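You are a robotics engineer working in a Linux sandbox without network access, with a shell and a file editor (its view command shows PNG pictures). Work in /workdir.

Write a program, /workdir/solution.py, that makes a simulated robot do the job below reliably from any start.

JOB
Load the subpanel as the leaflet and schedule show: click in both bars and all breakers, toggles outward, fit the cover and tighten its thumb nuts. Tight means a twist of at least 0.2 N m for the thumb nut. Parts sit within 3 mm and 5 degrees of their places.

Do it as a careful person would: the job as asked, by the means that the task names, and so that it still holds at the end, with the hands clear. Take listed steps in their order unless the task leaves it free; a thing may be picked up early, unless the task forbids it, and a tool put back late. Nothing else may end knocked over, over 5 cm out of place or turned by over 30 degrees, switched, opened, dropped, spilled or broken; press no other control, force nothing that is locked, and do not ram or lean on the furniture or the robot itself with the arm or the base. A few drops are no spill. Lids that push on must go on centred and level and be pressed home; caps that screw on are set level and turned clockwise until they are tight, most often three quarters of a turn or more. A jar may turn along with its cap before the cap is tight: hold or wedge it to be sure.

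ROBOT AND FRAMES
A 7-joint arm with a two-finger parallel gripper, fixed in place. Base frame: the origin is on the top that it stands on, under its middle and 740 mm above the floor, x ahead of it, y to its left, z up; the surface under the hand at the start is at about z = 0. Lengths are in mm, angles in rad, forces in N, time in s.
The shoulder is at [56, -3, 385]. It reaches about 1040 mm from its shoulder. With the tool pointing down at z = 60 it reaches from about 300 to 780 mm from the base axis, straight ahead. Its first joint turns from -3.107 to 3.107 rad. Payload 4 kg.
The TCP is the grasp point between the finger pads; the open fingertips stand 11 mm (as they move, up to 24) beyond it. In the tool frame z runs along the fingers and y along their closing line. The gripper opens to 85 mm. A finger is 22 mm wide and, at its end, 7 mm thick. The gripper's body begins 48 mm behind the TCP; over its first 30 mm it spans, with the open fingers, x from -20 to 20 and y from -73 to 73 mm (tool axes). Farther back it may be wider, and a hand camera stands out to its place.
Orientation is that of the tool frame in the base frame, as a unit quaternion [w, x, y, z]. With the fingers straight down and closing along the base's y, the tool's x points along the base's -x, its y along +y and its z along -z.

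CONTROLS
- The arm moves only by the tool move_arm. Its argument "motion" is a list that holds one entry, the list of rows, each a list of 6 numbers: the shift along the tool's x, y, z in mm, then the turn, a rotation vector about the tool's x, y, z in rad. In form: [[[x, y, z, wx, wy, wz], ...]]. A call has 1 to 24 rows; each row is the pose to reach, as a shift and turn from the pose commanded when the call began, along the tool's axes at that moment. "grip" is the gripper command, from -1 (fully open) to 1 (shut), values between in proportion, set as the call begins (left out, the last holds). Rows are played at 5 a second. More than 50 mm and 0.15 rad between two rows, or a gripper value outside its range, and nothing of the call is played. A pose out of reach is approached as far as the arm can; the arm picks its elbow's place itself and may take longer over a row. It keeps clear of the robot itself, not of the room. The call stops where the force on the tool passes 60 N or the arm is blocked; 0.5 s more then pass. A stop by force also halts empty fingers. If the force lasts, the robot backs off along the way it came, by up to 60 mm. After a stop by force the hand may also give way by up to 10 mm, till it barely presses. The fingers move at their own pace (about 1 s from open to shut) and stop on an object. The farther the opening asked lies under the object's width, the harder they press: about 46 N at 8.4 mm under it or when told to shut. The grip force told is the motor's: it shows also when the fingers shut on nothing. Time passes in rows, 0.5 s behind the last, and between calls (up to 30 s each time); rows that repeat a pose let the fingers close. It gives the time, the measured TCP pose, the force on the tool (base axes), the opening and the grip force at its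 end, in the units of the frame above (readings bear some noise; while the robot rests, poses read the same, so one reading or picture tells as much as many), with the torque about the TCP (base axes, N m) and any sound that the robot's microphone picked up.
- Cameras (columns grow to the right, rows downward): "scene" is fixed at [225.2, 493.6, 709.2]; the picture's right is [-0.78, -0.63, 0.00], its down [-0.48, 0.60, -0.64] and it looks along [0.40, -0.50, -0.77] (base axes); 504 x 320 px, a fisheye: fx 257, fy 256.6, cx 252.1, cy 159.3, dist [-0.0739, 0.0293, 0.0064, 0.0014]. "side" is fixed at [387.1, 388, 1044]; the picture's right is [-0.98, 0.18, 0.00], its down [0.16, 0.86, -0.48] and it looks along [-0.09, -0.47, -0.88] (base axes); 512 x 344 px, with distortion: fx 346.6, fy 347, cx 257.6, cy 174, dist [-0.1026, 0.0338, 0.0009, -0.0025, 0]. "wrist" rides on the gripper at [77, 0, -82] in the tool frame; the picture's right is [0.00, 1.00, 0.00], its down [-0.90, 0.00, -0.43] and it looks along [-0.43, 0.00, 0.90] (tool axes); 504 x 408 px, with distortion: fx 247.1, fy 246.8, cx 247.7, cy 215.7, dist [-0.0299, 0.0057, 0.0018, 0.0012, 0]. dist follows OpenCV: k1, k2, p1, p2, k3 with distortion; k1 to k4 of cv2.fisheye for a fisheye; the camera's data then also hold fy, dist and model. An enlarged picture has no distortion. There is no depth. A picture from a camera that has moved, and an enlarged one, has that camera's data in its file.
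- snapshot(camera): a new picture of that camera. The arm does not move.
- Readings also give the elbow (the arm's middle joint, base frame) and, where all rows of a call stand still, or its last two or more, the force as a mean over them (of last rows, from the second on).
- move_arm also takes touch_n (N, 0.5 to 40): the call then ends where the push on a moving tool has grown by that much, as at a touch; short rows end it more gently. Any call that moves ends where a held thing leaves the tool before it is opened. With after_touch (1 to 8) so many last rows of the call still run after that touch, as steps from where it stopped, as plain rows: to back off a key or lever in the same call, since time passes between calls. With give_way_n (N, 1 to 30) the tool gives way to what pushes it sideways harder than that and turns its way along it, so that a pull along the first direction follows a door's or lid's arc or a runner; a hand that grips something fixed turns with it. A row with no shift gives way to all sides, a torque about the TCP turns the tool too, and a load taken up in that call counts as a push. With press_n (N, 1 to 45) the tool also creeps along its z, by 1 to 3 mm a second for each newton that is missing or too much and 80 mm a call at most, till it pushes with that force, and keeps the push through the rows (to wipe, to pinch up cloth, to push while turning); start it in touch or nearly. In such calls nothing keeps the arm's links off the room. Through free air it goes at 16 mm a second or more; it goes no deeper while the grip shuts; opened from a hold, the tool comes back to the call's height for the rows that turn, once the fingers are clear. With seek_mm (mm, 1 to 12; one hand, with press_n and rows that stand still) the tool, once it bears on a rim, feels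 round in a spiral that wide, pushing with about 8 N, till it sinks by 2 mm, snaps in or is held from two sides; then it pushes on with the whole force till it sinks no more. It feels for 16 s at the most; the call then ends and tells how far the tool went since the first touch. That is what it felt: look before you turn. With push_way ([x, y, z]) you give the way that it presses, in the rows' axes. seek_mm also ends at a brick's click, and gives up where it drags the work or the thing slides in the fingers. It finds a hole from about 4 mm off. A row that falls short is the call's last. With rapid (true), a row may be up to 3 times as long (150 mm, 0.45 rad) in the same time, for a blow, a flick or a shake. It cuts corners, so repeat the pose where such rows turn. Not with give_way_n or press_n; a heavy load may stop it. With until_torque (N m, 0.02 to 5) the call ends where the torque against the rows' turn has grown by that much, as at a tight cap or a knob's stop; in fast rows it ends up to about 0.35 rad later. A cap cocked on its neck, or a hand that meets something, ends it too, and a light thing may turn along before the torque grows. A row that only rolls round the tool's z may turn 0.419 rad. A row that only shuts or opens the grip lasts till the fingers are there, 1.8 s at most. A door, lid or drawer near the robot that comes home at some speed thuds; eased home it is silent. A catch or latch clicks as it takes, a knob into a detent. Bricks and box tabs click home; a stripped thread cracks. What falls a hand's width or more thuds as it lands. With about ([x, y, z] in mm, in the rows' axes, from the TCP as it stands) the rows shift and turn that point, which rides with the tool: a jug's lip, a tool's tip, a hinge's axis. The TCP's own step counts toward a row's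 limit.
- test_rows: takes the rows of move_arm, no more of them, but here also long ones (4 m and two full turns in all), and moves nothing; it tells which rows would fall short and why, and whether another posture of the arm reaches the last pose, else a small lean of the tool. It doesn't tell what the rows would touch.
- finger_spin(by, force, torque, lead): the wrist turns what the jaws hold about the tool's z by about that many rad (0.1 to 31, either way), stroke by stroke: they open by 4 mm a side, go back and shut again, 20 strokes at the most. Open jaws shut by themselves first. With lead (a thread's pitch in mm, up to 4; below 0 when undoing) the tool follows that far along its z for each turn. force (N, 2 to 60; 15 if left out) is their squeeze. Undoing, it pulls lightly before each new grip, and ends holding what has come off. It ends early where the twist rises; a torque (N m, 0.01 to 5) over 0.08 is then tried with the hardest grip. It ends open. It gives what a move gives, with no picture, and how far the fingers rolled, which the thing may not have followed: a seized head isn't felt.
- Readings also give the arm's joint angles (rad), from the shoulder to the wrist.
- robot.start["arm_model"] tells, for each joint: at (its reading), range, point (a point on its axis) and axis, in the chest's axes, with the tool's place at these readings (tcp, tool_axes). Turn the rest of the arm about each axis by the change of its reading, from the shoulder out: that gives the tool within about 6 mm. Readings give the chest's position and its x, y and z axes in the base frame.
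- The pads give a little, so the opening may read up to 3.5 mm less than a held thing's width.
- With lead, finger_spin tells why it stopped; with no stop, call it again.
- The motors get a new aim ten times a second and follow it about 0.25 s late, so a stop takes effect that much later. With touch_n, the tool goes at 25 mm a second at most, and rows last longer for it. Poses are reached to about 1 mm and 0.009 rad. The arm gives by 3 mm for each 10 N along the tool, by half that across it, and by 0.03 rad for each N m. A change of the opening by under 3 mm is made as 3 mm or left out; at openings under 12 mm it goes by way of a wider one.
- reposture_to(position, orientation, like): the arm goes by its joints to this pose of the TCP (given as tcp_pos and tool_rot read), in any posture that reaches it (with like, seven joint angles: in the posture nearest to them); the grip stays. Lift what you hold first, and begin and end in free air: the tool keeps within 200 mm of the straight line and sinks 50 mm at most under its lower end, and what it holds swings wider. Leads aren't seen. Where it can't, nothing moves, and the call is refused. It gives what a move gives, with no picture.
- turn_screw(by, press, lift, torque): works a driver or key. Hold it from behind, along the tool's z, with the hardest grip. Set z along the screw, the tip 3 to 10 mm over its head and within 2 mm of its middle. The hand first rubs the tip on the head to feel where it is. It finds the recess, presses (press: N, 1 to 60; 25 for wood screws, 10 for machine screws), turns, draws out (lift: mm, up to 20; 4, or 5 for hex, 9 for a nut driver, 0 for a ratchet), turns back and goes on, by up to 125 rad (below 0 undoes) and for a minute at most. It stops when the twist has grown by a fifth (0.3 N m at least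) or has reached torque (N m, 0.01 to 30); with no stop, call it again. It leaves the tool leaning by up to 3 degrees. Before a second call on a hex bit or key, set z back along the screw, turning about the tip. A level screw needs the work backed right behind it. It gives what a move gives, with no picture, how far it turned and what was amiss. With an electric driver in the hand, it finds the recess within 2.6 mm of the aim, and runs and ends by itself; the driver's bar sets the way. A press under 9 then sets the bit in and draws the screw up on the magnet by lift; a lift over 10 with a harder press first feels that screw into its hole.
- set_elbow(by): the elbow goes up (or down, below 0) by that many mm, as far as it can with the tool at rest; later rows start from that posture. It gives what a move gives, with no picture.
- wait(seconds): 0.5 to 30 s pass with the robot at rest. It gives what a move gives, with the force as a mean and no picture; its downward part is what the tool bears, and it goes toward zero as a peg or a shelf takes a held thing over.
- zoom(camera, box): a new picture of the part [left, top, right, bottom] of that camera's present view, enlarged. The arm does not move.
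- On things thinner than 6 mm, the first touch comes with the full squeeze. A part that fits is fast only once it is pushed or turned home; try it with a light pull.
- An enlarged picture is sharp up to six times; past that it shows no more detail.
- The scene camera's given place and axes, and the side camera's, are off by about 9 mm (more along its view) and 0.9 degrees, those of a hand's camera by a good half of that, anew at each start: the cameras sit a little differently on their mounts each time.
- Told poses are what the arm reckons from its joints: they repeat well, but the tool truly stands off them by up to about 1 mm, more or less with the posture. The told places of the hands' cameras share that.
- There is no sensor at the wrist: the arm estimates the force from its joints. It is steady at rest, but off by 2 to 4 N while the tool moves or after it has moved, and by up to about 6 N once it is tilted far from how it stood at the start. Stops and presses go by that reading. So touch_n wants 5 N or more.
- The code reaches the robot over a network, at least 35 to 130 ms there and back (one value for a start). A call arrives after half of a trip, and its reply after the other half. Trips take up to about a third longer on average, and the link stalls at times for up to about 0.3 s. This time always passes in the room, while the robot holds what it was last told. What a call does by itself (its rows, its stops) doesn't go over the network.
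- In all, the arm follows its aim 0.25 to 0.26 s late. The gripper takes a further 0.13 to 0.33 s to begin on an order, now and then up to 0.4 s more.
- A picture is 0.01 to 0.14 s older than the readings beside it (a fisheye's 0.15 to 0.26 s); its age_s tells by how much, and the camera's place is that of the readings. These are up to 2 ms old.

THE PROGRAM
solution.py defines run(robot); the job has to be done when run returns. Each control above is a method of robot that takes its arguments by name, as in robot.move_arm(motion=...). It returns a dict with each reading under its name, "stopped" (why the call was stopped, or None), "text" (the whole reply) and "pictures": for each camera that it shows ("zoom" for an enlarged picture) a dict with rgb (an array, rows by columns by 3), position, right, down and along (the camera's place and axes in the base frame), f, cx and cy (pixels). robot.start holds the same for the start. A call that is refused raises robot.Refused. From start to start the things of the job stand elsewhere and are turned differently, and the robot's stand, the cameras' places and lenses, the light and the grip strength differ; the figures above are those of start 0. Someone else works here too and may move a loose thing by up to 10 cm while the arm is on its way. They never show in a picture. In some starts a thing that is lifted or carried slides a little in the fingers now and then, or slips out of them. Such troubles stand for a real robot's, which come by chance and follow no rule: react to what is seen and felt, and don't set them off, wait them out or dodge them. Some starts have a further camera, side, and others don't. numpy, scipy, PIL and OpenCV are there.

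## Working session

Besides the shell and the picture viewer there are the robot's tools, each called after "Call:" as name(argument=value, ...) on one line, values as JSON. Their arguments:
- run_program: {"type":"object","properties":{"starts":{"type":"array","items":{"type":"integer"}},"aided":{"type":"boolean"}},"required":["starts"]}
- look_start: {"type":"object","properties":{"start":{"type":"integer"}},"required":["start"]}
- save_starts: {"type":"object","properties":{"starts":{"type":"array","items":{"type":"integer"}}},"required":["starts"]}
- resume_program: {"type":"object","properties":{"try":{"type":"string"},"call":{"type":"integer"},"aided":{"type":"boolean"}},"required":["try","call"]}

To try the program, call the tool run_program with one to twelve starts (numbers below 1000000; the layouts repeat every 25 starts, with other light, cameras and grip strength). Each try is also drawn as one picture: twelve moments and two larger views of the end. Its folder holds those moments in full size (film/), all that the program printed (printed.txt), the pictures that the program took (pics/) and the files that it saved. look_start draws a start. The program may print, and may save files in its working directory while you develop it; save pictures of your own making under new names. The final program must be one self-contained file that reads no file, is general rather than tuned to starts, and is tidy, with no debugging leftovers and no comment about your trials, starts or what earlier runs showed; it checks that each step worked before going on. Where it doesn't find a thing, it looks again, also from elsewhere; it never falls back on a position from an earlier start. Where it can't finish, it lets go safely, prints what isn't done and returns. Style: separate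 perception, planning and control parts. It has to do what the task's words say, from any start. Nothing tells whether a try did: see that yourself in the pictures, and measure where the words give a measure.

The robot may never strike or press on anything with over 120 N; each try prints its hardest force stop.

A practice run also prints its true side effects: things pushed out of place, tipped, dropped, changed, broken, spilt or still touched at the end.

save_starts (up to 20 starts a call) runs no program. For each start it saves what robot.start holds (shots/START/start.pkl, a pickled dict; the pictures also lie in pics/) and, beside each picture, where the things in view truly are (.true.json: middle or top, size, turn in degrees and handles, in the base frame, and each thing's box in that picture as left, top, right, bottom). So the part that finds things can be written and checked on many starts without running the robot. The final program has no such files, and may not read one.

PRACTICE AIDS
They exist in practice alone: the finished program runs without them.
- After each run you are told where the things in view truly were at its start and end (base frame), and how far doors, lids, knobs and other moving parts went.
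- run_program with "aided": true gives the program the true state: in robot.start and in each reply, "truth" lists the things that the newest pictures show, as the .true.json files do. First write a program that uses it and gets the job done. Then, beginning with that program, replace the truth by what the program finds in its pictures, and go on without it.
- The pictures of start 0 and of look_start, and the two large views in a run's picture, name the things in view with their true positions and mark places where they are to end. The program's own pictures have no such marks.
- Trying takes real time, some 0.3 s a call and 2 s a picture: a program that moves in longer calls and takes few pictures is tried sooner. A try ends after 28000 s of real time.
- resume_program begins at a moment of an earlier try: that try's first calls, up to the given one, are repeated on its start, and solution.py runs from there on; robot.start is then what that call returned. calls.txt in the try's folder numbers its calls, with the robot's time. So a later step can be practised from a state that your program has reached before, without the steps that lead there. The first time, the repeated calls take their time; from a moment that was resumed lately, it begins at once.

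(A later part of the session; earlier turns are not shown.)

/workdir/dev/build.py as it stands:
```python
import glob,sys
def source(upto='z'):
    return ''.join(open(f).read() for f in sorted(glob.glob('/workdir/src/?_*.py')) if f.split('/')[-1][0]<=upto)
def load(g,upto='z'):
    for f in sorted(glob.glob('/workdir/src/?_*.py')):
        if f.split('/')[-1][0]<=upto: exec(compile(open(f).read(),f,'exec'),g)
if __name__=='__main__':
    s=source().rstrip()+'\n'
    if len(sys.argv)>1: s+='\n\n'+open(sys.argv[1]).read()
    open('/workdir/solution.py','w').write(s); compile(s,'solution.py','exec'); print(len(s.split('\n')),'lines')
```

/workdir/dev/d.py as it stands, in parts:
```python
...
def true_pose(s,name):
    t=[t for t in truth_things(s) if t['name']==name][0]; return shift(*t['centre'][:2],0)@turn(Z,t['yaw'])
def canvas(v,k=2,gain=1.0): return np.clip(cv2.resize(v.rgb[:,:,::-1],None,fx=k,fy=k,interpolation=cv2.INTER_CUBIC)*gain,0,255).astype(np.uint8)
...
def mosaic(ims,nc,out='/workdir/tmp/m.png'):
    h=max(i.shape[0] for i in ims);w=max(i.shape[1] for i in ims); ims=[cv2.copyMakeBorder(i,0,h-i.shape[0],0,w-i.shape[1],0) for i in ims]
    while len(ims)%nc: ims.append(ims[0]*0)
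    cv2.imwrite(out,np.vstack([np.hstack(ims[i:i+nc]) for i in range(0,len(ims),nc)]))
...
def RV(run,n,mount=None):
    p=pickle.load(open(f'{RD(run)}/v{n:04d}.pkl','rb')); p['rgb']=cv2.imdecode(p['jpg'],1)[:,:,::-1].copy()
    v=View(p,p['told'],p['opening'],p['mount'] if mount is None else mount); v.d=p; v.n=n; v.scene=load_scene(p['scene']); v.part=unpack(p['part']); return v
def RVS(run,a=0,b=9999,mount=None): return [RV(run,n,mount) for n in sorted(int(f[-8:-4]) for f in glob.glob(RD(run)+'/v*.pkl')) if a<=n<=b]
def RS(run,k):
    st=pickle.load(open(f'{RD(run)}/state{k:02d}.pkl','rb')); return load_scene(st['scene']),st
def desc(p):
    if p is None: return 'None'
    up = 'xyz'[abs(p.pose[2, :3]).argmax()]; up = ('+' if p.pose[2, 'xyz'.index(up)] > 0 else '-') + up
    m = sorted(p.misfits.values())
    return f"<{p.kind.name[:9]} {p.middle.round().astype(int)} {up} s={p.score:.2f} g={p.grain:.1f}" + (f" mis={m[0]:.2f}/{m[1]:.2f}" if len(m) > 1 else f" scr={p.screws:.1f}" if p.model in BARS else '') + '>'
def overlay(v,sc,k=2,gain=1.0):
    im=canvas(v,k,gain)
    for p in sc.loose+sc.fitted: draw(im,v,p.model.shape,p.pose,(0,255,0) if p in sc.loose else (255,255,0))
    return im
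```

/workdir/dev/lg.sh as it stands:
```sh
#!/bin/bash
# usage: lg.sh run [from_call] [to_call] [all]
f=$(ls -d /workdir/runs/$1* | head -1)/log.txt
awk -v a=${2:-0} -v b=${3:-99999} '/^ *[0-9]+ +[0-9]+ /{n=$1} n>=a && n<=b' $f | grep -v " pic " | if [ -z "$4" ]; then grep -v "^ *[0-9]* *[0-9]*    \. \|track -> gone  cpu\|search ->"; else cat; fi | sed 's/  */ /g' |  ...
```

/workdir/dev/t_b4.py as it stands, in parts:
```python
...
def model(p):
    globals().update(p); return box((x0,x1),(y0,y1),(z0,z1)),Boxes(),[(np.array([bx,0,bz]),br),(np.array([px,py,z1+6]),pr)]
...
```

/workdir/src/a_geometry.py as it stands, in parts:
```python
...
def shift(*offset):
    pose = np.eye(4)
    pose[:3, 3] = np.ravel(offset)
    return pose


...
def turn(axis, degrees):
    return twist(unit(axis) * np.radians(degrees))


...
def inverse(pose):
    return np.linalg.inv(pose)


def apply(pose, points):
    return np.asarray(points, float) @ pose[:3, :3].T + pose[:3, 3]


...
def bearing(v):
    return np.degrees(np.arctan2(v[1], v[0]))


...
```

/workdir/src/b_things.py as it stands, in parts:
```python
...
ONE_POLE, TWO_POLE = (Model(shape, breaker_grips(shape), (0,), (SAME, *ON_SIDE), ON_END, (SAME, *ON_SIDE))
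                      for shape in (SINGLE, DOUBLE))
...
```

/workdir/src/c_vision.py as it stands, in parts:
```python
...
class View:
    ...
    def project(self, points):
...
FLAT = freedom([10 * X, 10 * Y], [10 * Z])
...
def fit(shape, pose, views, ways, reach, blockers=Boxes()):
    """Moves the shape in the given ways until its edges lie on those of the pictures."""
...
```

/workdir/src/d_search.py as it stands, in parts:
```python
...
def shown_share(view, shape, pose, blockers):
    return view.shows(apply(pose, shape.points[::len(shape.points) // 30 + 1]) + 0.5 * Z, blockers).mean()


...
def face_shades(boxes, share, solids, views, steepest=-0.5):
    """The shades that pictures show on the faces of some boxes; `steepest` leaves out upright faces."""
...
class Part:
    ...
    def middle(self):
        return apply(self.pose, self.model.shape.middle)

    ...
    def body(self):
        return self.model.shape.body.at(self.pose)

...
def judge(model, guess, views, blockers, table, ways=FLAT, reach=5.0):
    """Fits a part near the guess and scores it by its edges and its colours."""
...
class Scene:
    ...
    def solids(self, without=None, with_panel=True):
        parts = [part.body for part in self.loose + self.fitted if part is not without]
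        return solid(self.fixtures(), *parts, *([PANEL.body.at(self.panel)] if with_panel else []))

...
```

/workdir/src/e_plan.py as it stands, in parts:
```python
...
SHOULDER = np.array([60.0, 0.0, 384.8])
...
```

Call:
run_program(starts=[2,8,0,1], aided=true)

```text
start 2: the program ran to its end; ended at 319 s after 171 calls; force stops 0; side effects: none; picture: runs/026_start2/film.png
truly, at the start (base frame, mm): subpanel middle [298.0, 144.0, 42.0], turned -90.0 degrees; panel cover middle [240.0, -202.0, 9.0], turned -90.0 degrees; neutral bar middle [422.0, -106.0, 7.0], turned -152.0 degrees; ground bar middle [655.0, -95.0, 7.0], turned 84.0 degrees; dryer breaker middle [474.0, 482.0, 34.0], turned -68.0 degrees; fifteen amp breaker middle [209.0, 475.0, 34.0], turned 69.0 degrees; ground fault breaker middle [144.0, 355.0, 12.0], turned 124.0 degrees; fifteen amp breaker middle [28.0, 397.0, 12.0], turned -43.0 degrees; fifteen amp breaker middle [91.0, 592.0, 12.0], turned 44.0 degrees; ground fault breaker middle [473.0, 587.0, 12.0], turned -84.0 degrees; twenty amp breaker middle [312.0, 452.0, 12.0], turned 11.0 degrees; arc fault breaker middle [294.0, 351.0, 12.0], turned -102.0 degrees; twenty amp breaker middle [378.0, 555.0, 12.0], turned -79.0 degrees; range breaker middle [408.0, 694.0, 25.0], turned -19.0 degrees; arc fault breaker middle [438.0, 360.0, 12.0], turned 149.0 degrees; twenty amp breaker middle [197.0, 616.0, 12.0], turned -33.0 degrees
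truly, at the end (base frame, mm): subpanel middle [298.0, 144.0, 42.0], turned -90.0 degrees; panel cover middle [240.0, -202.0, 9.0], turned -90.0 degrees; neutral bar middle [298.0, 257.0, 47.0], turned -90.0 degrees; ground bar middle [655.0, -95.0, 7.0], turned 84.0 degrees; dryer breaker middle [474.0, 482.0, 34.0], turned -68.0 degrees; fifteen amp breaker middle [209.0, 475.0, 34.0], turned 69.0 degrees; ground fault breaker middle [144.0, 355.0, 12.0], turned 124.0 degrees; fifteen amp breaker middle [28.0, 397.0, 12.0], turned -43.0 degrees; fifteen amp breaker middle [91.0, 592.0, 12.0], turned 44.0 degrees; ground fault breaker middle [473.0, 587.0, 12.0], turned -84.0 degrees; twenty amp breaker middle [312.0, 452.0, 12.0], turned 11.0 degrees; arc fault breaker middle [294.0, 351.0, 12.0], turned -102.0 degrees; twenty amp breaker middle [378.0, 555.0, 12.0], turned -79.0 degrees; range breaker middle [408.0, 694.0, 25.0], turned -19.0 degrees; arc fault breaker middle [438.0, 360.0, 12.0], turned 149.0 degrees; twenty amp breaker middle [197.0, 616.0, 12.0], turned -33.0 degrees
Stopped: no ground bar is to be seen. Not done: ground bar (right holder); dryer breaker (left column, place 1); 15 A breaker (left column, place 2); 
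step 1 t=319 real=294

start 8: the program ran to its end; ended at 283 s after 149 calls; force stops 0; side effects: none; picture: runs/026_start8/film.png
truly, at the start (base frame, mm): subpanel middle [310.0, 100.0, 42.0], turned -90.0 degrees; panel cover middle [254.0, -234.0, 9.0], turned -92.0 degrees; neutral bar middle [469.0, -1.0, 7.0], turned 7.0 degrees; ground bar middle [503.0, -310.0, 7.0], turned -79.0 degrees; dryer breaker middle [370.0, 407.0, 25.0], turned -4.0 degrees; fifteen amp breaker middle [284.0, 457.0, 34.0], turned -88.0 degrees; ground fault breaker middle [96.0, 306.0, 12.0], turned -78.0 degrees; fifteen amp breaker middle [240.0, 633.0, 12.0], turned -148.0 degrees; fifteen amp breaker middle [200.0, 503.0, 12.0], turned -44.0 degrees; ground fault breaker middle [462.0, 301.0, 12.0], turned 42.0 degrees; twenty amp breaker middle [486.0, 587.0, 12.0], turned -151.0 degrees; arc fault breaker middle [88.0, 418.0, 12.0], turned -173.0 degrees; twenty amp breaker middle [350.0, 561.0, 12.0], turned -99.0 degrees; range breaker middle [491.0, 477.0, 25.0], turned 100.0 degrees; arc fault breaker middle [212.0, 317.0, 12.0], turned 119.0 degrees; twenty amp breaker middle [360.0, 286.0, 12.0], turned 33.0 degrees
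truly, at the end (base frame, mm): subpanel middle [310.0, 100.0, 42.0], turned -90.0 degrees; panel cover middle [254.0, -234.0, 9.0], turned -92.0 degrees; neutral bar middle [310.0, 213.0, 47.0], turned 90.0 degrees; ground bar middle [514.0, -320.0, 45.0], turned -59.0 degrees; dryer breaker middle [370.0, 407.0, 25.0], turned -4.0 degrees; fifteen amp breaker middle [284.0, 457.0, 34.0], turned -88.0 degrees; ground fault breaker middle [96.0, 306.0, 12.0], turned -78.0 degrees; fifteen amp breaker middle [240.0, 633.0, 12.0], turned -148.0 degrees; fifteen amp breaker middle [200.0, 503.0, 12.0], turned -44.0 degrees; ground fault breaker middle [462.0, 301.0, 12.0], turned 42.0 degrees; twenty amp breaker middle [486.0, 587.0, 12.0], turned -151.0 degrees; arc fault breaker middle [88.0, 418.0, 12.0], turned -173.0 degrees; twenty amp breaker middle [350.0, 561.0, 12.0], turned -99.0 degrees; range breaker middle [491.0, 477.0, 25.0], turned 100.0 degrees; arc fault breaker middle [212.0, 317.0, 12.0], turned 119.0 degrees; twenty amp breaker middle [360.0, 286.0, 12.0], turned 33.0 degrees
ground bar, right holder: the hand cannot get there; trying again
ground bar, right holder: the hand cannot get there; trying again
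ground bar, right holder: the hand cannot get there; trying again
ground bar, right holder: the hand cannot get there; trying again
ground bar, right holder: the hand cannot get there; trying again
ground bar, right holder: the hand cannot get there; trying again
ground bar, right holder: the hand cannot get there; trying again
ground bar, right holder: the hand cannot get there; trying again
Stopped: the ground bar would not go to its place. Not done: ground bar (right holder); dryer breaker (left column, place 1); 15 A breaker (left colum
CRASH ULDER), -90, 90)))
    ~~~~~~~^^^^^^^^^^^^^^^^^^^^^^^^^^^^^^^^^^^^^^^^^^^^^^^^^^^^^^^^^^^^^^^^^^^^^^
  File "solution.py", line 1534, in go
    
step 1 t=283 real=279

start 0: the program ran to its end; ended at 780 s after 444 calls; force stops 0; side effects: none; picture: runs/026_start0/film.png
truly, at the start (base frame, mm): subpanel middle [189.0, -269.0, 42.0], turned -134.0 degrees; panel cover middle [-114.0, -476.0, 9.0], turned -161.0 degrees; neutral bar middle [151.0, -709.0, 7.0], turned -55.0 degrees; ground bar middle [150.0, -606.0, 9.0], turned -62.0 degrees; dryer breaker middle [521.0, -146.0, 25.0], turned -44.0 degrees; fifteen amp breaker middle [222.0, 45.0, 12.0], turned -141.0 degrees; ground fault breaker middle [167.0, -35.0, 34.0], turned -137.0 degrees; fifteen amp breaker middle [666.0, -42.0, 12.0], turned -61.0 degrees; fifteen amp breaker middle [456.0, -41.0, 12.0], turned 80.0 degrees; ground fault breaker middle [439.0, -201.0, 12.0], turned -20.0 degrees; twenty amp breaker middle [518.0, 168.0, 12.0], turned 100.0 degrees; arc fault breaker middle [592.0, 98.0, 12.0], turned 166.0 degrees; twenty amp breaker middle [414.0, 47.0, 12.0], turned -48.0 degrees; range breaker middle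 [551.0, 1.0, 25.0], turned -46.0 degrees; arc fault breaker middle [217.0, 169.0, 12.0], turned -138.0 degrees; twenty amp breaker middle [326.0, -86.0, 12.0], turned 126.0 degrees
truly, at the end (base frame, mm): subpanel middle [189.0, -270.0, 42.0], turned -134.0 degrees; panel cover middle [-114.0, -476.0, 9.0], turned -161.0 degrees; neutral bar middle [267.0, -188.0, 47.0], turned -134.0 degrees; ground bar middle [111.0, -351.0, 47.0], turned 46.0 degrees; dryer breaker middle [264.0, -284.0, 48.0], turned -134.0 degrees; fifteen amp breaker middle [181.0, -204.0, 48.0], turned -134.0 degrees; ground fault breaker middle [167.0, -35.0, 34.0], turned -137.0 degrees; fifteen amp breaker middle [236.0, -257.0, 48.0], turned -134.0 degrees; fifteen amp breaker middle [199.0, -222.0, 48.0], turned -134.0 degrees; ground fault breaker middle [218.0, -240.0, 48.0], turned -134.0 degrees; twenty amp breaker middle [518.0, 168.0, 12.0], turned 100.0 degrees; arc fault breaker middle [592.0, 98.0, 12.0], turned 166.0 degrees; twenty amp breaker middle [414.0, 47.0, 12.0], turned -48.0 degrees; range breaker middle [551.0, 1.0, 25.0], turned -46.0 degrees; arc fault breaker middle [217.0, 169.0, 12.0], turned -138.0 degrees; twenty amp breaker middle [326.0, -86.0, 12.0], turned 126.0 degrees
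Stopped: no ground fault breaker is to be seen. Not done: ground fault breaker (left column, place 6); 20 A breaker (right column, place 1); arc fault
step 7 t=780 real=710

start 1: the program ran to its end; ended at 1568 s after 881 calls; force stops 0; side effects: none; picture: runs/026_start1/film.png
truly, at the start (base frame, mm): subpanel middle [283.0, 60.0, 42.0], turned -91.0 degrees; panel cover middle [187.0, -303.0, 9.0], turned -116.0 degrees; neutral bar middle [472.0, -81.0, 7.0], turned 0.0 degrees; ground bar middle [672.0, -261.0, 7.0], turned 152.0 degrees; dryer breaker middle [309.0, 483.0, 25.0], turned 42.0 degrees; fifteen amp breaker middle [363.0, 352.0, 12.0], turned 92.0 degrees; ground fault breaker middle [81.0, 314.0, 12.0], turned 136.0 degrees; fifteen amp breaker middle [492.0, 176.0, 12.0], turned -88.0 degrees; fifteen amp breaker middle [186.0, 522.0, 12.0], turned 74.0 degrees; ground fault breaker middle [480.0, 373.0, 12.0], turned 79.0 degrees; twenty amp breaker middle [468.0, 268.0, 12.0], turned 9.0 degrees; arc fault breaker middle [224.0, 362.0, 12.0], turned -45.0 degrees; twenty amp breaker middle [432.0, 500.0, 12.0], turned 106.0 degrees; range breaker middle [324.0, 592.0, 25.0], turned -22.0 degrees; arc fault breaker middle [228.0, 258.0, 12.0], turned 9.0 degrees; twenty amp breaker middle [488.0, 61.0, 12.0], turned 138.0 degrees
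truly, at the end (base frame, mm): subpanel middle [284.0, 60.0, 42.0], turned -91.0 degrees; panel cover middle [187.0, -303.0, 9.0], turned -116.0 degrees; neutral bar middle [285.0, 173.0, 47.0], turned 89.0 degrees; ground bar middle [282.0, -53.0, 47.0], turned -91.0 degrees; dryer breaker middle [348.0, 100.0, 48.0], turned -90.0 degrees; fifteen amp breaker middle [233.0, 102.0, 48.0], turned -91.0 degrees; ground fault breaker middle [284.0, 101.0, 48.0], turned -91.0 degrees; fifteen amp breaker middle [259.0, 102.0, 48.0], turned -91.0 degrees; fifteen amp breaker middle [310.0, 101.0, 48.0], turned -91.0 degrees; ground fault breaker middle [208.0, 102.0, 48.0], turned -91.0 degrees; twenty amp breaker middle [207.0, 19.0, 48.0], turned -91.0 degrees; arc fault breaker middle [334.0, 18.0, 48.0], turned -91.0 degrees; twenty amp breaker middle [359.0, 17.0, 48.0], turned -91.0 degrees; range breaker middle [270.0, 18.0, 48.0], turned -91.0 degrees; arc fault breaker middle [232.0, 19.0, 48.0], turned -91.0 degrees; twenty amp breaker middle [308.0, 18.0, 48.0], turned -91.0 degrees
arc fault breaker, right column, place 5: it could not be turned the right way; trying again
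Stopped: no cover is to be seen. Not done: cover (on the studs); thumb nut (back stud); thumb nut (front stud)
step 14 t=1568 real=1353
```

```bash
cd /workdir; dev/lg.sh 026_start2 | grep -v "^<" | tail -22; dev/lg.sh 026_start2 | grep "^<"; dev/lg.sh 026_start8 | grep -v "^<" | tail -62 | head -30
```

```text
 69 139 pick_up <neutral b [459 -96 70] +y s=0.46 g=0.3 scr=1.0>
 74 153 fit take s=0.56 seen=0.92 [-0.3 0.1 -0.1 0. -0.3 -0. ]
 79 159 pick_up -> w=14 tilt=45 cpu=0.2
 83 167 in_hand s=0.52 seen=0.64 w=167 [ 0. 0.1 -0.4 -0. 0. 0. ] 
 83 167 carry -> place=False tilt=45 cpu=0.6
 83 167 set_down 
 85 171 let_go snaps=0 pops=0
 87 174 pick_up <neutral b [ 499 -276 9] +z s=0.46 g=0.3 scr=1.0>
 91 186 fit take s=0.62 seen=0.94 [ 0.4 0.8 0.5 -0. -0. 0.3]
 97 193 pick_up -> w=14 tilt=0 cpu=0.1
 99 198 in_hand s=0.53 seen=0.76 w=228 [-0.2 -0.4 0.3 -0. -0. -0.1] 
 99 198 carry -> place=True tilt=0 cpu=1.1
 99 198 install 
 99 198 fit install s=0.61 seen=0.31 [-0.2 0.3 0.1 0. -0. -0.1]
 107 208 let_go snaps=1 pops=0
 111 212 fill ===== 1 ground bar right holder
 111 212 tour 
 127 233 tour 
 148 270 tour 
 170 306 SETBACK no ground bar is to be seen
 170 306 PRINT Stopped: no ground bar is to be seen. Not done: ground bar (right holder); dryer breaker (left column, place 1); 15 A breaker (left column, place 2); ground fault breaker (lef
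 171 319 PRINT step 1 t=319 real=294
<cover [ 241 -202 9] +z s=0.63 g=1.4>
<arc fault [295 350 12] +y s=0.52 g=1.4 mis=0.17/0.49>
<20 A brea [313 452 12] +y s=0.52 g=1.6 mis=0.03/1.12>
<20 A brea [380 555 12] +y s=0.49 g=1.4 mis=0.05/1.22>
<20 A brea [197 615 12] +y s=0.48 g=1.3 mis=0.12/1.33>
<ground fa [145 355 12] -y s=0.47 g=1.3 mis=0.09/0.43>
<arc fault [439 359 12] +y s=0.47 g=1.3 mis=0.13/0.65>
<15 A brea [ 29 396 12] -y s=0.45 g=1.4 mis=0.11/1.49>
<dryer bre [474 481 34] +z s=0.44 g=1.3 mis=0.21/1.77>
<ground fa [472 586 12] -y s=0.44 g=1.3 mis=0.13/0.47>
<15 A brea [209 474 34] +z s=0.41 g=1.4 mis=0.20/1.53>
<range bre [408 694 25] +y s=0.39 g=1.4 mis=0.09/1.95>
<neutral b [ 421 -108 7] -x s=0.54 g=1.4 scr=0.0>
<thumb nut [ 538 -139 7] +z s=0.60 g=1.5>
<thumb nut [465 9 7] +z s=0.53 g=1.3>
<thumb nut [623 -96 7] +z s=0.39 g=1.6> cpu=15.7
 149 283 noroute
 149 283 SETBACK the hand cannot get there
 149 283 PRINT ground bar, right holder: the hand cannot get there; trying again
 149 283 recover 
 149 283 inspect <ground ba [ 512 -319 45] +y s=0.74 g=0.2 scr=0.8>
 149 283 noroute
 149 283 noroute
 149 283 noroute
 149 283 noroute
 149 283 noroute
 149 283 noroute
 149 283 noroute
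 149 283 noroute
 149 283 noroute
 149 283 noroute
 149 283 SETBACK the hand cannot get there
 149 283 PRINT ground bar, right holder: the hand cannot get there; trying again
 149 283 recover 
 149 283 inspect <ground ba [ 512 -319 45] +y s=0.74 g=0.2 scr=0.8>
 149 283 noroute
 149 283 noroute
 149 283 noroute
 149 283 noroute
 149 283 noroute
 149 283 noroute
 149 283 noroute
 149 283 noroute
 149 283 noroute
 149 283 noroute
 149 283 SETBACK the hand cannot get there
```

```bash
cd /workdir && dev/lg.sh 026_start8 100 149 | grep -v "^<" | head -40;  dev/lg.sh 026_start8 140 149 all| grep "  *\. " | head -12; cat > dev/v_ov.py <<'EOF'
from d import *
run=sys.argv[1]; k=float(sys.argv[2]); nc=int(sys.argv[3]); ims=[]
ns=[]
for a in sys.argv[4:]:
    if '-' in a: lo,hi=map(int,a.split('-')); ns+=[v.n for v in RVS(run,lo,hi)]
    else: ns.append(int(a))
for n in ns:
    v=RV(run,n); im=overlay(v,v.scene,k) if v.scene and v.scene.panel is not None else canvas(v,k)
    cv2.putText(im,str(n),(4,16),0,.6,(0,0,255),2); ims.append(im)
mosaic(ims,nc)
EOF
python dev/v_ov.py 026_start2 0.75 4 112-148
```

```text
 101 196 let_go snaps=1 pops=0
 104 200 fill ===== 1 ground bar right holder
 104 200 inspect <ground ba [ 504 -312 7] -x s=0.76 g=1.4 scr=0.0>
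 112 210 inspect -> <ground ba [ 503 -310 7] +x s=0.74 g=0.2 scr=0.8> cpu=2.3
 112 210 pick_up <ground ba [ 503 -310 7] +x s=0.74 g=0.2 scr=0.8>
 115 217 fit take s=0.85 seen=0.95 [-0.2 -0.3 -0.3 -0.2 0. -0.1]
 123 226 pick_up -> w=18 tilt=30 cpu=0.1
 126 233 in_hand s=0.88 seen=0.45 w=264 [ 0.4 -0.4 -0. 0. 0. -0.1] 
 126 233 carry -> place=False tilt=60 cpu=0.8
 126 233 set_down 
 128 238 let_go snaps=1 pops=0
 130 240 pick_up <ground ba [ 512 -319 45] +y s=0.74 g=0.2 scr=0.8>
 137 262 fit take s=0.74 seen=0.90 [-0.4 -0.1 0.7 0. 0.2 -0. ]
 142 268 pick_up -> w=18 tilt=30 cpu=0.1
 144 274 in_hand s=0.70 seen=0.67 w=165 [-1.1 -0.4 0.3 0. -0. -0. ] 
 144 274 carry -> place=False tilt=30 cpu=0.8
 144 274 set_down 
 146 278 let_go snaps=1 pops=0
 148 280 pick_up <ground ba [ 512 -319 45] +y s=0.74 g=0.2 scr=0.8>
 149 283 noroute
 149 283 noroute
 149 283 noroute
 149 283 noroute
 149 283 noroute
 149 283 noroute
 149 283 noroute
 149 283 noroute
 149 283 noroute
 149 283 noroute
 149 283 SETBACK the hand cannot get there
 149 283 PRINT ground bar, right holder: the hand cannot get there; trying again
 149 283 recover 
 149 283 inspect <ground ba [ 512 -319 45] +y s=0.74 g=0.2 scr=0.8>
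 149 283 noroute
 149 283 noroute
 149 283 noroute
 149 283 noroute
 149 283 noroute
 149 283 noroute
 149 283 noroute
 140 266 . 1 p [ 497.3 -326.9 62.5] F [ 3. -0.6 -0.3] Tz 0.15 op 30.0 q [-0.7 1. 0.3 1.6 -1.2 0.8 -0.7] el 601
 141 267 . 1 grip=1.0 p [ 497.5 -327.9 62.6] F [ 3.3 0.4 -1.6] Tz 0.04 op 18.0 q [-0.7 1. 0.3 1.6 -1.2 0.8 -0.7] el 602
 142 268 . 3 p [ 497.1 -327.4 82.4] F [ 3.5 0.7 -2.1] Tz -0.07 op 18.0 q [-0.7 1. 0.3 1.7 -1.2 0.9 -0.8] el 616
 143 274 . 22 p [ 521. -334.1 87.5] F [ 1.4 -1.2 -1.3] Tz -0.01 op 18.0 q [-0.7 1.4 0.3 0.5 -0.4 1.8 -0.2] el 451
 145 275 . 1 p [ 522.7 -335.7 87.3] F [ 0.9 -1.6 -0.8] Tz 0.0 op 18.0 q [-0.7 1.4 0.3 0.5 -0.4 1.8 -0.2] el 446
 146 278 . 10 touch_n=8 p [ 522.9 -335.6 62.8] F [0.3 0.4 0.5] Tz 0.13 op 18.0 q [-0.7 1.5 0.3 0.4 -0.4 1.8 -0.2] el 427 stopped in row 10: touch
 147 279 . 1 grip=0.29 p [ 522.9 -335.6 62.7] F [0.8 0.1 0.3] Tz 0.13 op 30.0 q [-0.7 1.5 0.3 0.4 -0.4 1.8 -0.2] el 427
 148 280 . 3 p [ 532.1 -350.7 93.3] F [ 1.4 0. -0.9] Tz -0.05 op 30.0 q [-0.7 1.5 0.3 0.2 -0.4 1.9 -0.3] el 402
 149 283 . 1 grip=0.39 p [ 532. -350.3 92.9] F [ 1.7 -0.4 -0.3] Tz -0.04 op 26.0 q [-0.7 1.5 0.3 0.2 -0.4 1.9 -0.3] el 401
```

View /workdir/tmp/m.png

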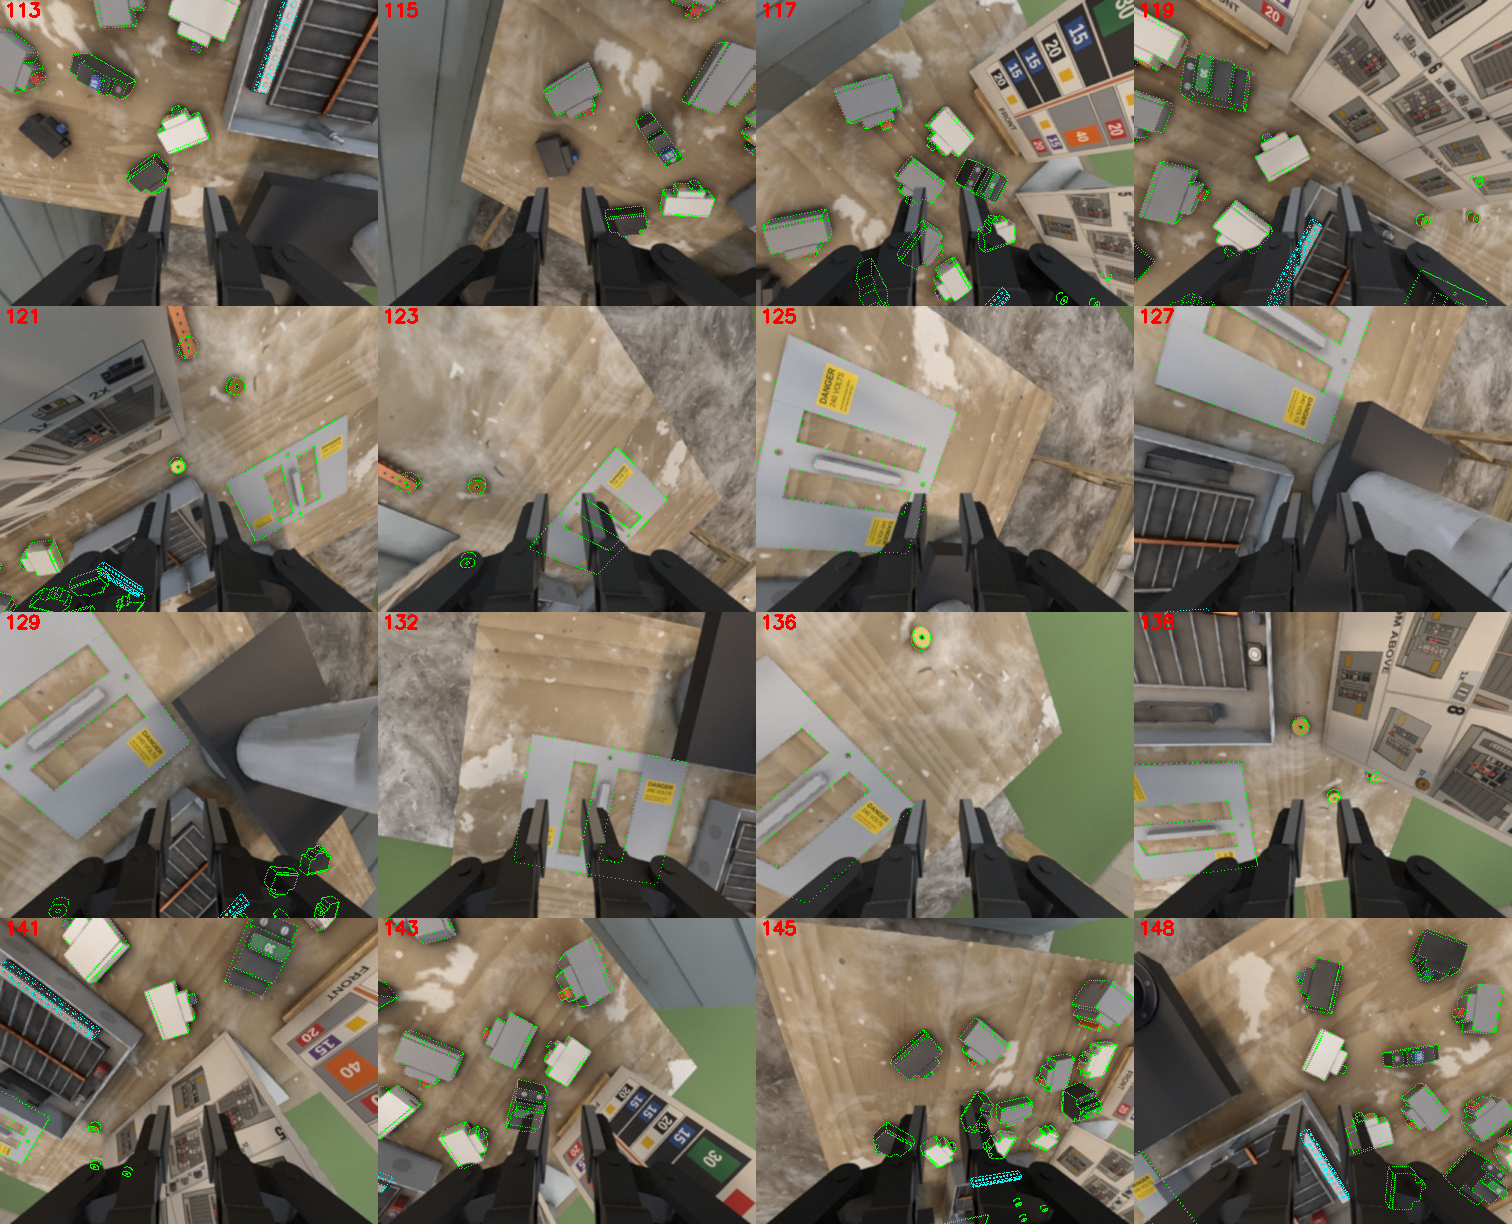

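```bash
cd /workdir && dev/lg.sh 026_start1 | grep "^<"; dev/lg.sh 026_start1 790 | tail -30;  dev/lg.sh 026_start0 | grep "^<"; dev/lg.sh 026_start0 370 | tail -30
```

```text
<cover [ 187 -301 9] +z s=0.68 g=1.4>
<arc fault [230 259 12] +y s=0.61 g=1.3 mis=0.10/0.56>
<20 A brea [467 268 12] +y s=0.61 g=1.3 mis=0.13/1.33>
<ground fa [480 374 12] -y s=0.58 g=1.4 mis=0.13/0.44>
<arc fault [224 362 12] +y s=0.53 g=1.3 mis=0.09/0.60>
<ground fa [ 82 312 12] -y s=0.51 g=1.4 mis=0.05/0.39>
<20 A brea [431 500 12] +y s=0.48 g=1.4 mis=0.09/1.39>
<range bre [323 591 25] +y s=0.46 g=1.5 mis=0.08/1.84>
<15 A brea [188 522 12] -y s=0.44 g=1.4 mis=0.02/1.55>
<20 A brea [489 60 12] +y s=0.44 g=1.7 mis=0.11/1.37>
<dryer bre [309 482 25] -y s=0.42 g=1.4 mis=0.09/1.46>
<15 A brea [363 354 12] -y s=0.42 g=1.3 mis=0.10/1.42>
<15 A brea [492 176 12] -y s=0.40 g=1.4 mis=0.07/1.44>
<neutral b [470 -81 7] -x s=0.60 g=1.4 scr=0.0>
<ground ba [ 671 -258 7] -x s=0.59 g=1.7 scr=0.0>
<thumb nut [ 430 -324 7] +z s=0.67 g=1.4>
<thumb nut [ 560 -228 7] +z s=0.63 g=1.5> cpu=17.3
 793 1391 fit take s=0.71 seen=0.51 [ 2.6 -2.8 -0.1 -0. 0. 0.1]
 798 1398 pick_up -> w=42 tilt=22 cpu=0.1
 801 1404 in_hand s=0.56 seen=0.44 w=248 [1.1 0.6 0.6 0. 0. 0.1] 
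 801 1404 carry -> place=True tilt=22 cpu=1.0
 801 1404 install 
 801 1404 fit install s=0.66 seen=0.07 [-0.3 -0.1 0.3 -0. 0.1 -0. ]
 806 1413 let_go snaps=14 pops=0
 809 1417 fill ===== 14 cover on the studs
 809 1417 inspect <cover [ 187 -301 9] +z s=0.68 g=1.4>
 813 1424 inspect -> <cover [ 187 -302 9] +z s=0.84 g=1.1> cpu=5.3
 813 1424 tour 
 832 1456 inspect <cover [ 189 -303 9] +z s=0.61 g=1.3>
 836 1467 inspect -> <cover [ 187 -303 9] +z s=0.84 g=1.1> cpu=5.9
 836 1467 tour 
 855 1504 inspect <cover [ 188 -301 9] +z s=0.73 g=1.4>
 860 1520 inspect -> <cover [ 187 -303 9] +z s=0.85 g=1.1> cpu=6.5
 860 1520 tour 
 880 1558 track -> gone <neutral b [337 677 7] -x s=0.39 g=0.4 scr=0.0> cpu=0.1
 880 1558 SETBACK no cover is to be seen
 880 1558 PRINT Stopped: no cover is to be seen. Not done: cover (on the studs); thumb nut (back stud); thumb nut (front stud)
 881 1568 PRINT step 14 t=1568 real=1353
<cover [-113 -476 9] +z s=0.81 g=1.5>
<arc fault [591 99 12] +y s=0.72 g=1.5 mis=0.13/0.74>
<20 A brea [518 169 12] +y s=0.67 g=1.5 mis=0.12/1.26>
<ground fa [ 439 -201 12] -y s=0.67 g=1.4 mis=0.07/0.39>
<arc fault [216 168 12] +y s=0.65 g=1.4 mis=0.23/0.70>
<range bre [551 1 25] +y s=0.64 g=1.4 mis=0.20/1.87>
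<15 A brea [455 -41 12] -y s=0.59 g=1.5 mis=0.25/1.21>
<15 A brea [222 44 12] -y s=0.55 g=1.3 mis=0.21/1.33>
<20 A brea [413 47 12] +y s=0.55 g=1.4 mis=0.16/1.18>
<dryer bre [ 520 -147 25] -y s=0.51 g=1.4 mis=0.22/1.51>
<20 A brea [326 -86 12] +y s=0.51 g=1.4 mis=0.21/1.30>
<15 A brea [667 -41 12] -y s=0.49 g=1.4 mis=0.16/1.43>
<20 A brea [168 -36 34] +z s=0.47 g=1.4 mis=0.54/0.81>
<neutral b [ 152 -708 7] -x s=0.60 g=1.5 scr=0.0>
<ground ba [ 150 -606 9] +z s=0.65 g=1.3 scr=3.0>
<thumb nut [ -14 -683 7] +z s=0.69 g=1.4>
<thumb nut [ 259 -434 7] +z s=0.65 g=1.6> cpu=16.1
 372 654 inspect -> <arc fault [592 98 12] +y s=0.73 g=0.3 mis=0.24/0.79> cpu=2.9
 372 654 inspect <range bre [550 2 25] +y s=0.62 g=1.1 mis=0.16/2.08>
 375 658 inspect -> <range bre [550 1 25] +y s=0.80 g=0.3 mis=0.04/1.92> cpu=2.6
 375 658 inspect <arc fault [216 169 12] +y s=0.76 g=1.2 mis=0.26/0.79>
 379 664 inspect -> <arc fault [217 168 12] +y s=0.70 g=0.4 mis=0.31/0.79> cpu=1.4
 379 664 inspect <20 A brea [326 -87 12] +y s=0.57 g=1.2 mis=0.16/1.15>
 382 668 inspect -> <20 A brea [326 -86 12] +y s=0.72 g=0.3 mis=0.13/1.35> cpu=1.9
 382 668 inspect <20 A brea [517 168 12] +y s=0.73 g=1.3 mis=0.12/1.48>
 385 672 inspect -> <20 A brea [518 168 12] +y s=0.77 g=0.3 mis=0.16/1.43> cpu=3.1
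 385 672 tour 
 403 699 tour 
 424 739 tour 
 443 769 track -> gone <ground ba [ 647 -160 9] +z s=0.36 g=1.6 scr=0.2> cpu=0.3
 443 769 SETBACK no ground fault breaker is to be seen
 443 769 PRINT Stopped: no ground fault breaker is to be seen. Not done: ground fault breaker (left column, place 6); 20 A breaker (right column, place 1); arc fault breaker (right column, p
 444 780 PRINT step 7 t=780 real=710
```

```bash
cd /workdir && grep -n "16[5-9] *-3[3-8] *34" runs/026_start0/log.txt | cut -c1-150; dev/lg.sh 026_start0 | grep "=====\|SETBACK\|SLID\|let_go" 
```

```text
65:<20 A brea [168 -36  34] +z s=0.47 g=1.4 mis=0.54/0.81>
 47 83 fill ===== 0 neutral bar left holder
 51 96 SETBACK the hand cannot get there
 69 134 let_go snaps=0 pops=0
 82 159 let_go snaps=0 pops=0
 101 193 let_go snaps=1 pops=0
 105 196 fill ===== 1 ground bar right holder
 128 232 let_go snaps=2 pops=0
 131 236 fill ===== 2 dryer breaker left column, place 1
 149 271 let_go snaps=2 pops=0
 169 303 let_go snaps=3 pops=0
 173 306 fill ===== 3 15 A breaker left column, place 2
 194 349 let_go snaps=3 pops=0
 213 383 let_go snaps=4 pops=0
 216 387 fill ===== 4 ground fault breaker left column, place 3
 236 422 let_go snaps=4 pops=0
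 255 456 let_go snaps=5 pops=0
 258 460 fill ===== 5 15 A breaker left column, place 4
 273 485 let_go snaps=5 pops=0
 292 523 let_go snaps=5 pops=0
 312 553 let_go snaps=6 pops=0
 315 557 fill ===== 6 15 A breaker left column, place 5
 332 587 let_go snaps=6 pops=0
 347 616 let_go snaps=6 pops=0
 365 644 let_go snaps=7 pops=0
 368 647 fill ===== 7 ground fault breaker left column, place 6
 443 769 SETBACK no ground fault breaker is to be seen
```

```bash
cd /workdir && grep -n "gone <" runs/026_start*/log.txt | cut -c1-220; cat > dev/t_j.py <<'EOF'
from d import *
run=sys.argv[1]; x,y,yaw=map(float,sys.argv[2:5]); lo,hi=map(int,sys.argv[5:7])
sc,st=RS(run,0); pose=shift(x,y,0)@turn(Z,yaw); model=ONE_POLE
sc.loose=[p for p in sc.loose if np.linalg.norm(p.middle[:2]-[x,y])>20]; bl=sc.solids(); ims=[]
for v in RVS(run,lo,hi,st['mount']):
    sh=shown_share(v,model.shape,pose,bl)
    if sh>0.7:
        p=judge(model,pose,[v],bl,sc.table); f=fit(model.shape,pose,[v],FLAT,5,bl)
        w=face_shades(p.body[:3],0.7,p.body+bl,[v]); top=face_shades(p.body[1:3],.6,p.body+bl,[v],0.5); tg=face_shades(p.body[3:],.45,p.body+bl,[v])
        print(v.n,round(sh,2),desc(p),f'fit={f.score:.2f} seen={f.seen:.2f}',np.percentile(w[:,1]-sc.table[1],[10,50,90]),'top',np.median(top,0)-sc.table,'tog',np.median(tg,0)-np.median(top,0))
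        c=v.project(p.middle[None])[0].astype(int); im=canvas(v,3); r=90; c=np.clip(c*3,r,v.size*3-r); ims.append(im[c[1]-r:c[1]+r,c[0]-r:c[0]+r].copy())
print(sc.table); mosaic(ims,8)
EOF
python dev/t_j.py 026_start0 167 -35 -137 0 444
```

```text
runs/026_start0/log.txt:650: 443    769 track -> gone <ground ba [ 647 -160    9] +z s=0.36 g=1.6 scr=0.2> cpu=0.3
runs/026_start1/log.txt:1281: 880   1558 track -> gone <neutral b [337 677   7] -x s=0.39 g=0.4 scr=0.0> cpu=0.1
5 0.79 <20 A brea [165 -35  34] +z s=0.42 g=2.7 mis=0.52/0.72> fit=0.55 seen=0.46 [-0.39 -0.34 -0.2 ] top [ 0.17 -0.38 -0.02] tog [-0.07  0.25  0.04]
7 0.97 <20 A brea [167 -36  34] +z s=0.44 g=2.6 mis=0.54/0.76> fit=0.57 seen=0.49 [-0.39 -0.35 -0.24] top [ 0.13 -0.32 -0.02] tog [-0.03  0.21  0.06]
9 1.0 <20 A brea [168 -37  34] +z s=0.53 g=2.5 mis=0.58/0.65> fit=0.67 seen=0.60 [-0.36 -0.3  -0.19] top [ 0.16 -0.29 -0.02] tog [-0.1   0.12  0.04]
12 0.93 <20 A brea [169 -36  34] +z s=0.55 g=2.6 mis=0.56/0.88> fit=0.69 seen=0.49 [-0.31 -0.26 -0.21] top [ 0.15 -0.3  -0.02] tog [-0.13  0.42  0.09]
14 0.97 <20 A brea [170 -35  34] +z s=0.49 g=2.8 mis=0.54/0.84> fit=0.62 seen=0.52 [-0.31 -0.24 -0.07] top [ 0.09 -0.28 -0.02] tog [-0.22  0.33  0.07]
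21 1.0 <ground fa [166 -35  34] +z s=0.54 g=1.3 mis=0.54/0.61> fit=0.68 seen=0.60 [-0.36 -0.33 -0.13] top [ 0.27 -0.31 -0.03] tog [-0.02  0.06  0.01]
47 1.0 <20 A brea [167 -35  34] +z s=0.50 g=1.4 mis=0.94/1.30> fit=0.70 seen=0.43 [-0.33 -0.28 -0.23] top [-0.13 -0.26 -0.02] tog [0.04 0.49 0.16]
290 0.93 <15 A brea [162 -35  34] +z s=0.40 g=1.6 mis=0.75/0.75> fit=0.59 seen=0.52 [-0.35 -0.3  -0.2 ] top [nan nan nan] tog [nan nan nan]
318 0.79 <20 A brea [168 -35  34] +z s=0.53 g=1.1 mis=0.62/0.88> fit=0.68 seen=0.47 [-0.32 -0.29 -0.22] top [ 0.01 -0.27 -0.01] tog [-0.16  0.28  0.06]
345 0.9 <15 A brea [163 -35  34] +z s=0.38 g=1.6 mis=0.75/0.75> fit=0.57 seen=0.51 [-0.36 -0.26 -0.14] top [nan nan nan] tog [nan nan nan]
378 0.97 <20 A brea [168 -35  34] +z s=0.57 g=1.3 mis=0.54/0.76> fit=0.71 seen=0.46 [-0.29 -0.25 -0.23] top [ 0.09 -0.26 -0.01] tog [-0.42  0.29  0.06]
387 1.0 <20 A brea [167 -35  34] +z s=0.60 g=1.4 mis=0.52/0.68> fit=0.73 seen=0.61 [-0.32 -0.24 -0.21] top [ 0.12 -0.26 -0.01] tog [-0.2   0.17  0.04]
391 0.93 <ground fa [167 -37  34] +z s=0.41 g=2.7 mis=0.55/0.55> fit=0.54 seen=0.56 [-0.34 -0.27 -0.17] top [ 0.16 -0.3  -0.02] tog [-0.68  0.19  0.04]
422 0.86 <20 A brea [168 -37  34] +z s=0.45 g=1.9 mis=0.60/0.87> fit=0.60 seen=0.50 [-0.28 -0.26 -0.23] top [-0.03 -0.26 -0.02] tog [-0.14  0.23  0.02]
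424 1.0 <20 A brea [167 -35  34] +z s=0.56 g=1.4 mis=0.70/1.04> fit=0.73 seen=0.43 [-0.3  -0.27 -0.22] top [ 0.03 -0.25 -0.01] tog [-0.09  0.43  0.12]
426 1.0 <20 A brea [167 -35  34] +z s=0.55 g=1.4 mis=0.72/1.08> fit=0.73 seen=0.43 [-0.31 -0.28 -0.23] top [ 0.   -0.26 -0.03] tog [0.02 0.42 0.12]
[4.79 0.44 0.03]
numpy/_core/fromnumeric.py:3860: RuntimeWarning: Mean of empty slice.
  return _methods._mean(a, axis=axis, dtype=dtype,
numpy/_core/_methods.py:136: RuntimeWarning: invalid value encountered in divide
  ret = um.true_divide(
```

View /workdir/tmp/m.png

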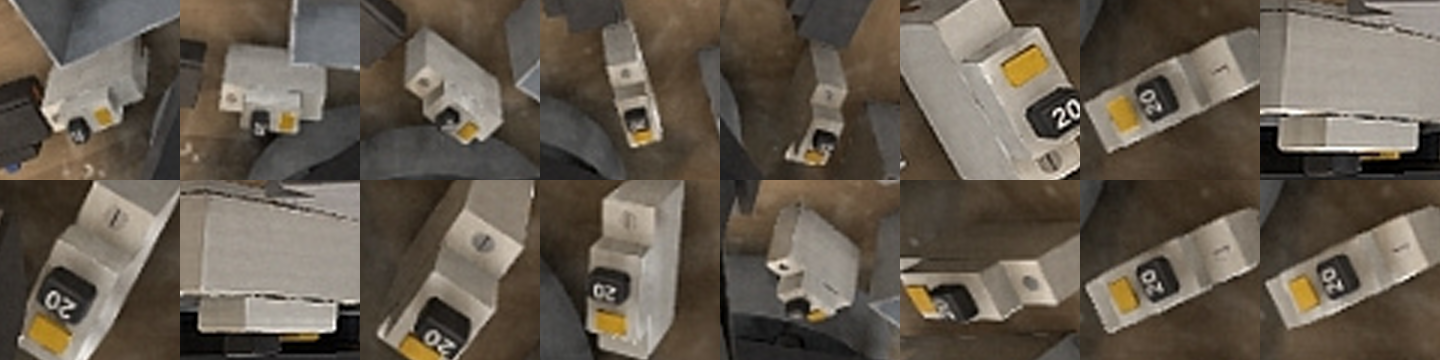

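```bash
cd /workdir && cat > dev/t_where.py <<'EOF'
from d import *
im=np.full((500,750,3),255,np.uint8); f=lambda p:(int(375+p[0]/2),int(280-p[1]/2)); R=[];S=[]
for s in range(25):
    T=truth_things(s); P=true_pose(s,'subpanel')
    for t in T:
        p=apply(inverse(P),t['centre']); col=(0,0,0) if 'breaker' in t['name'] else (0,0,255) if 'bar' in t['name'] else (255,0,0) if 'cover' in t['name'] else (0,150,0)
        cv2.circle(im,f(p),3,col,-1); R.append(np.hypot(t['centre'][0]-60,t['centre'][1])); S.append(bearing(np.array(t['centre'])-SHOULDER))
    cv2.circle(im,f(apply(inverse(P),[0,0,0])),6,(200,0,200),1)
for x in range(-700,701,100): cv2.putText(im,str(x),f((x-20,-420)),0,.35,(0,0,0))
for y in range(-400,501,100): cv2.putText(im,str(y),f((-745,y)),0,.35,(0,0,0))
print(np.percentile(R,[0,1,50,95,99,100]),np.percentile(S,[0,1,99,100])); cv2.imwrite('tmp/m.png',im)
EOF
python dev/t_where.py
```

```text
[112.58 230.93 514.23 761.35 812.77 890.86] [-110.08  -81.56   95.31  101.12]
```

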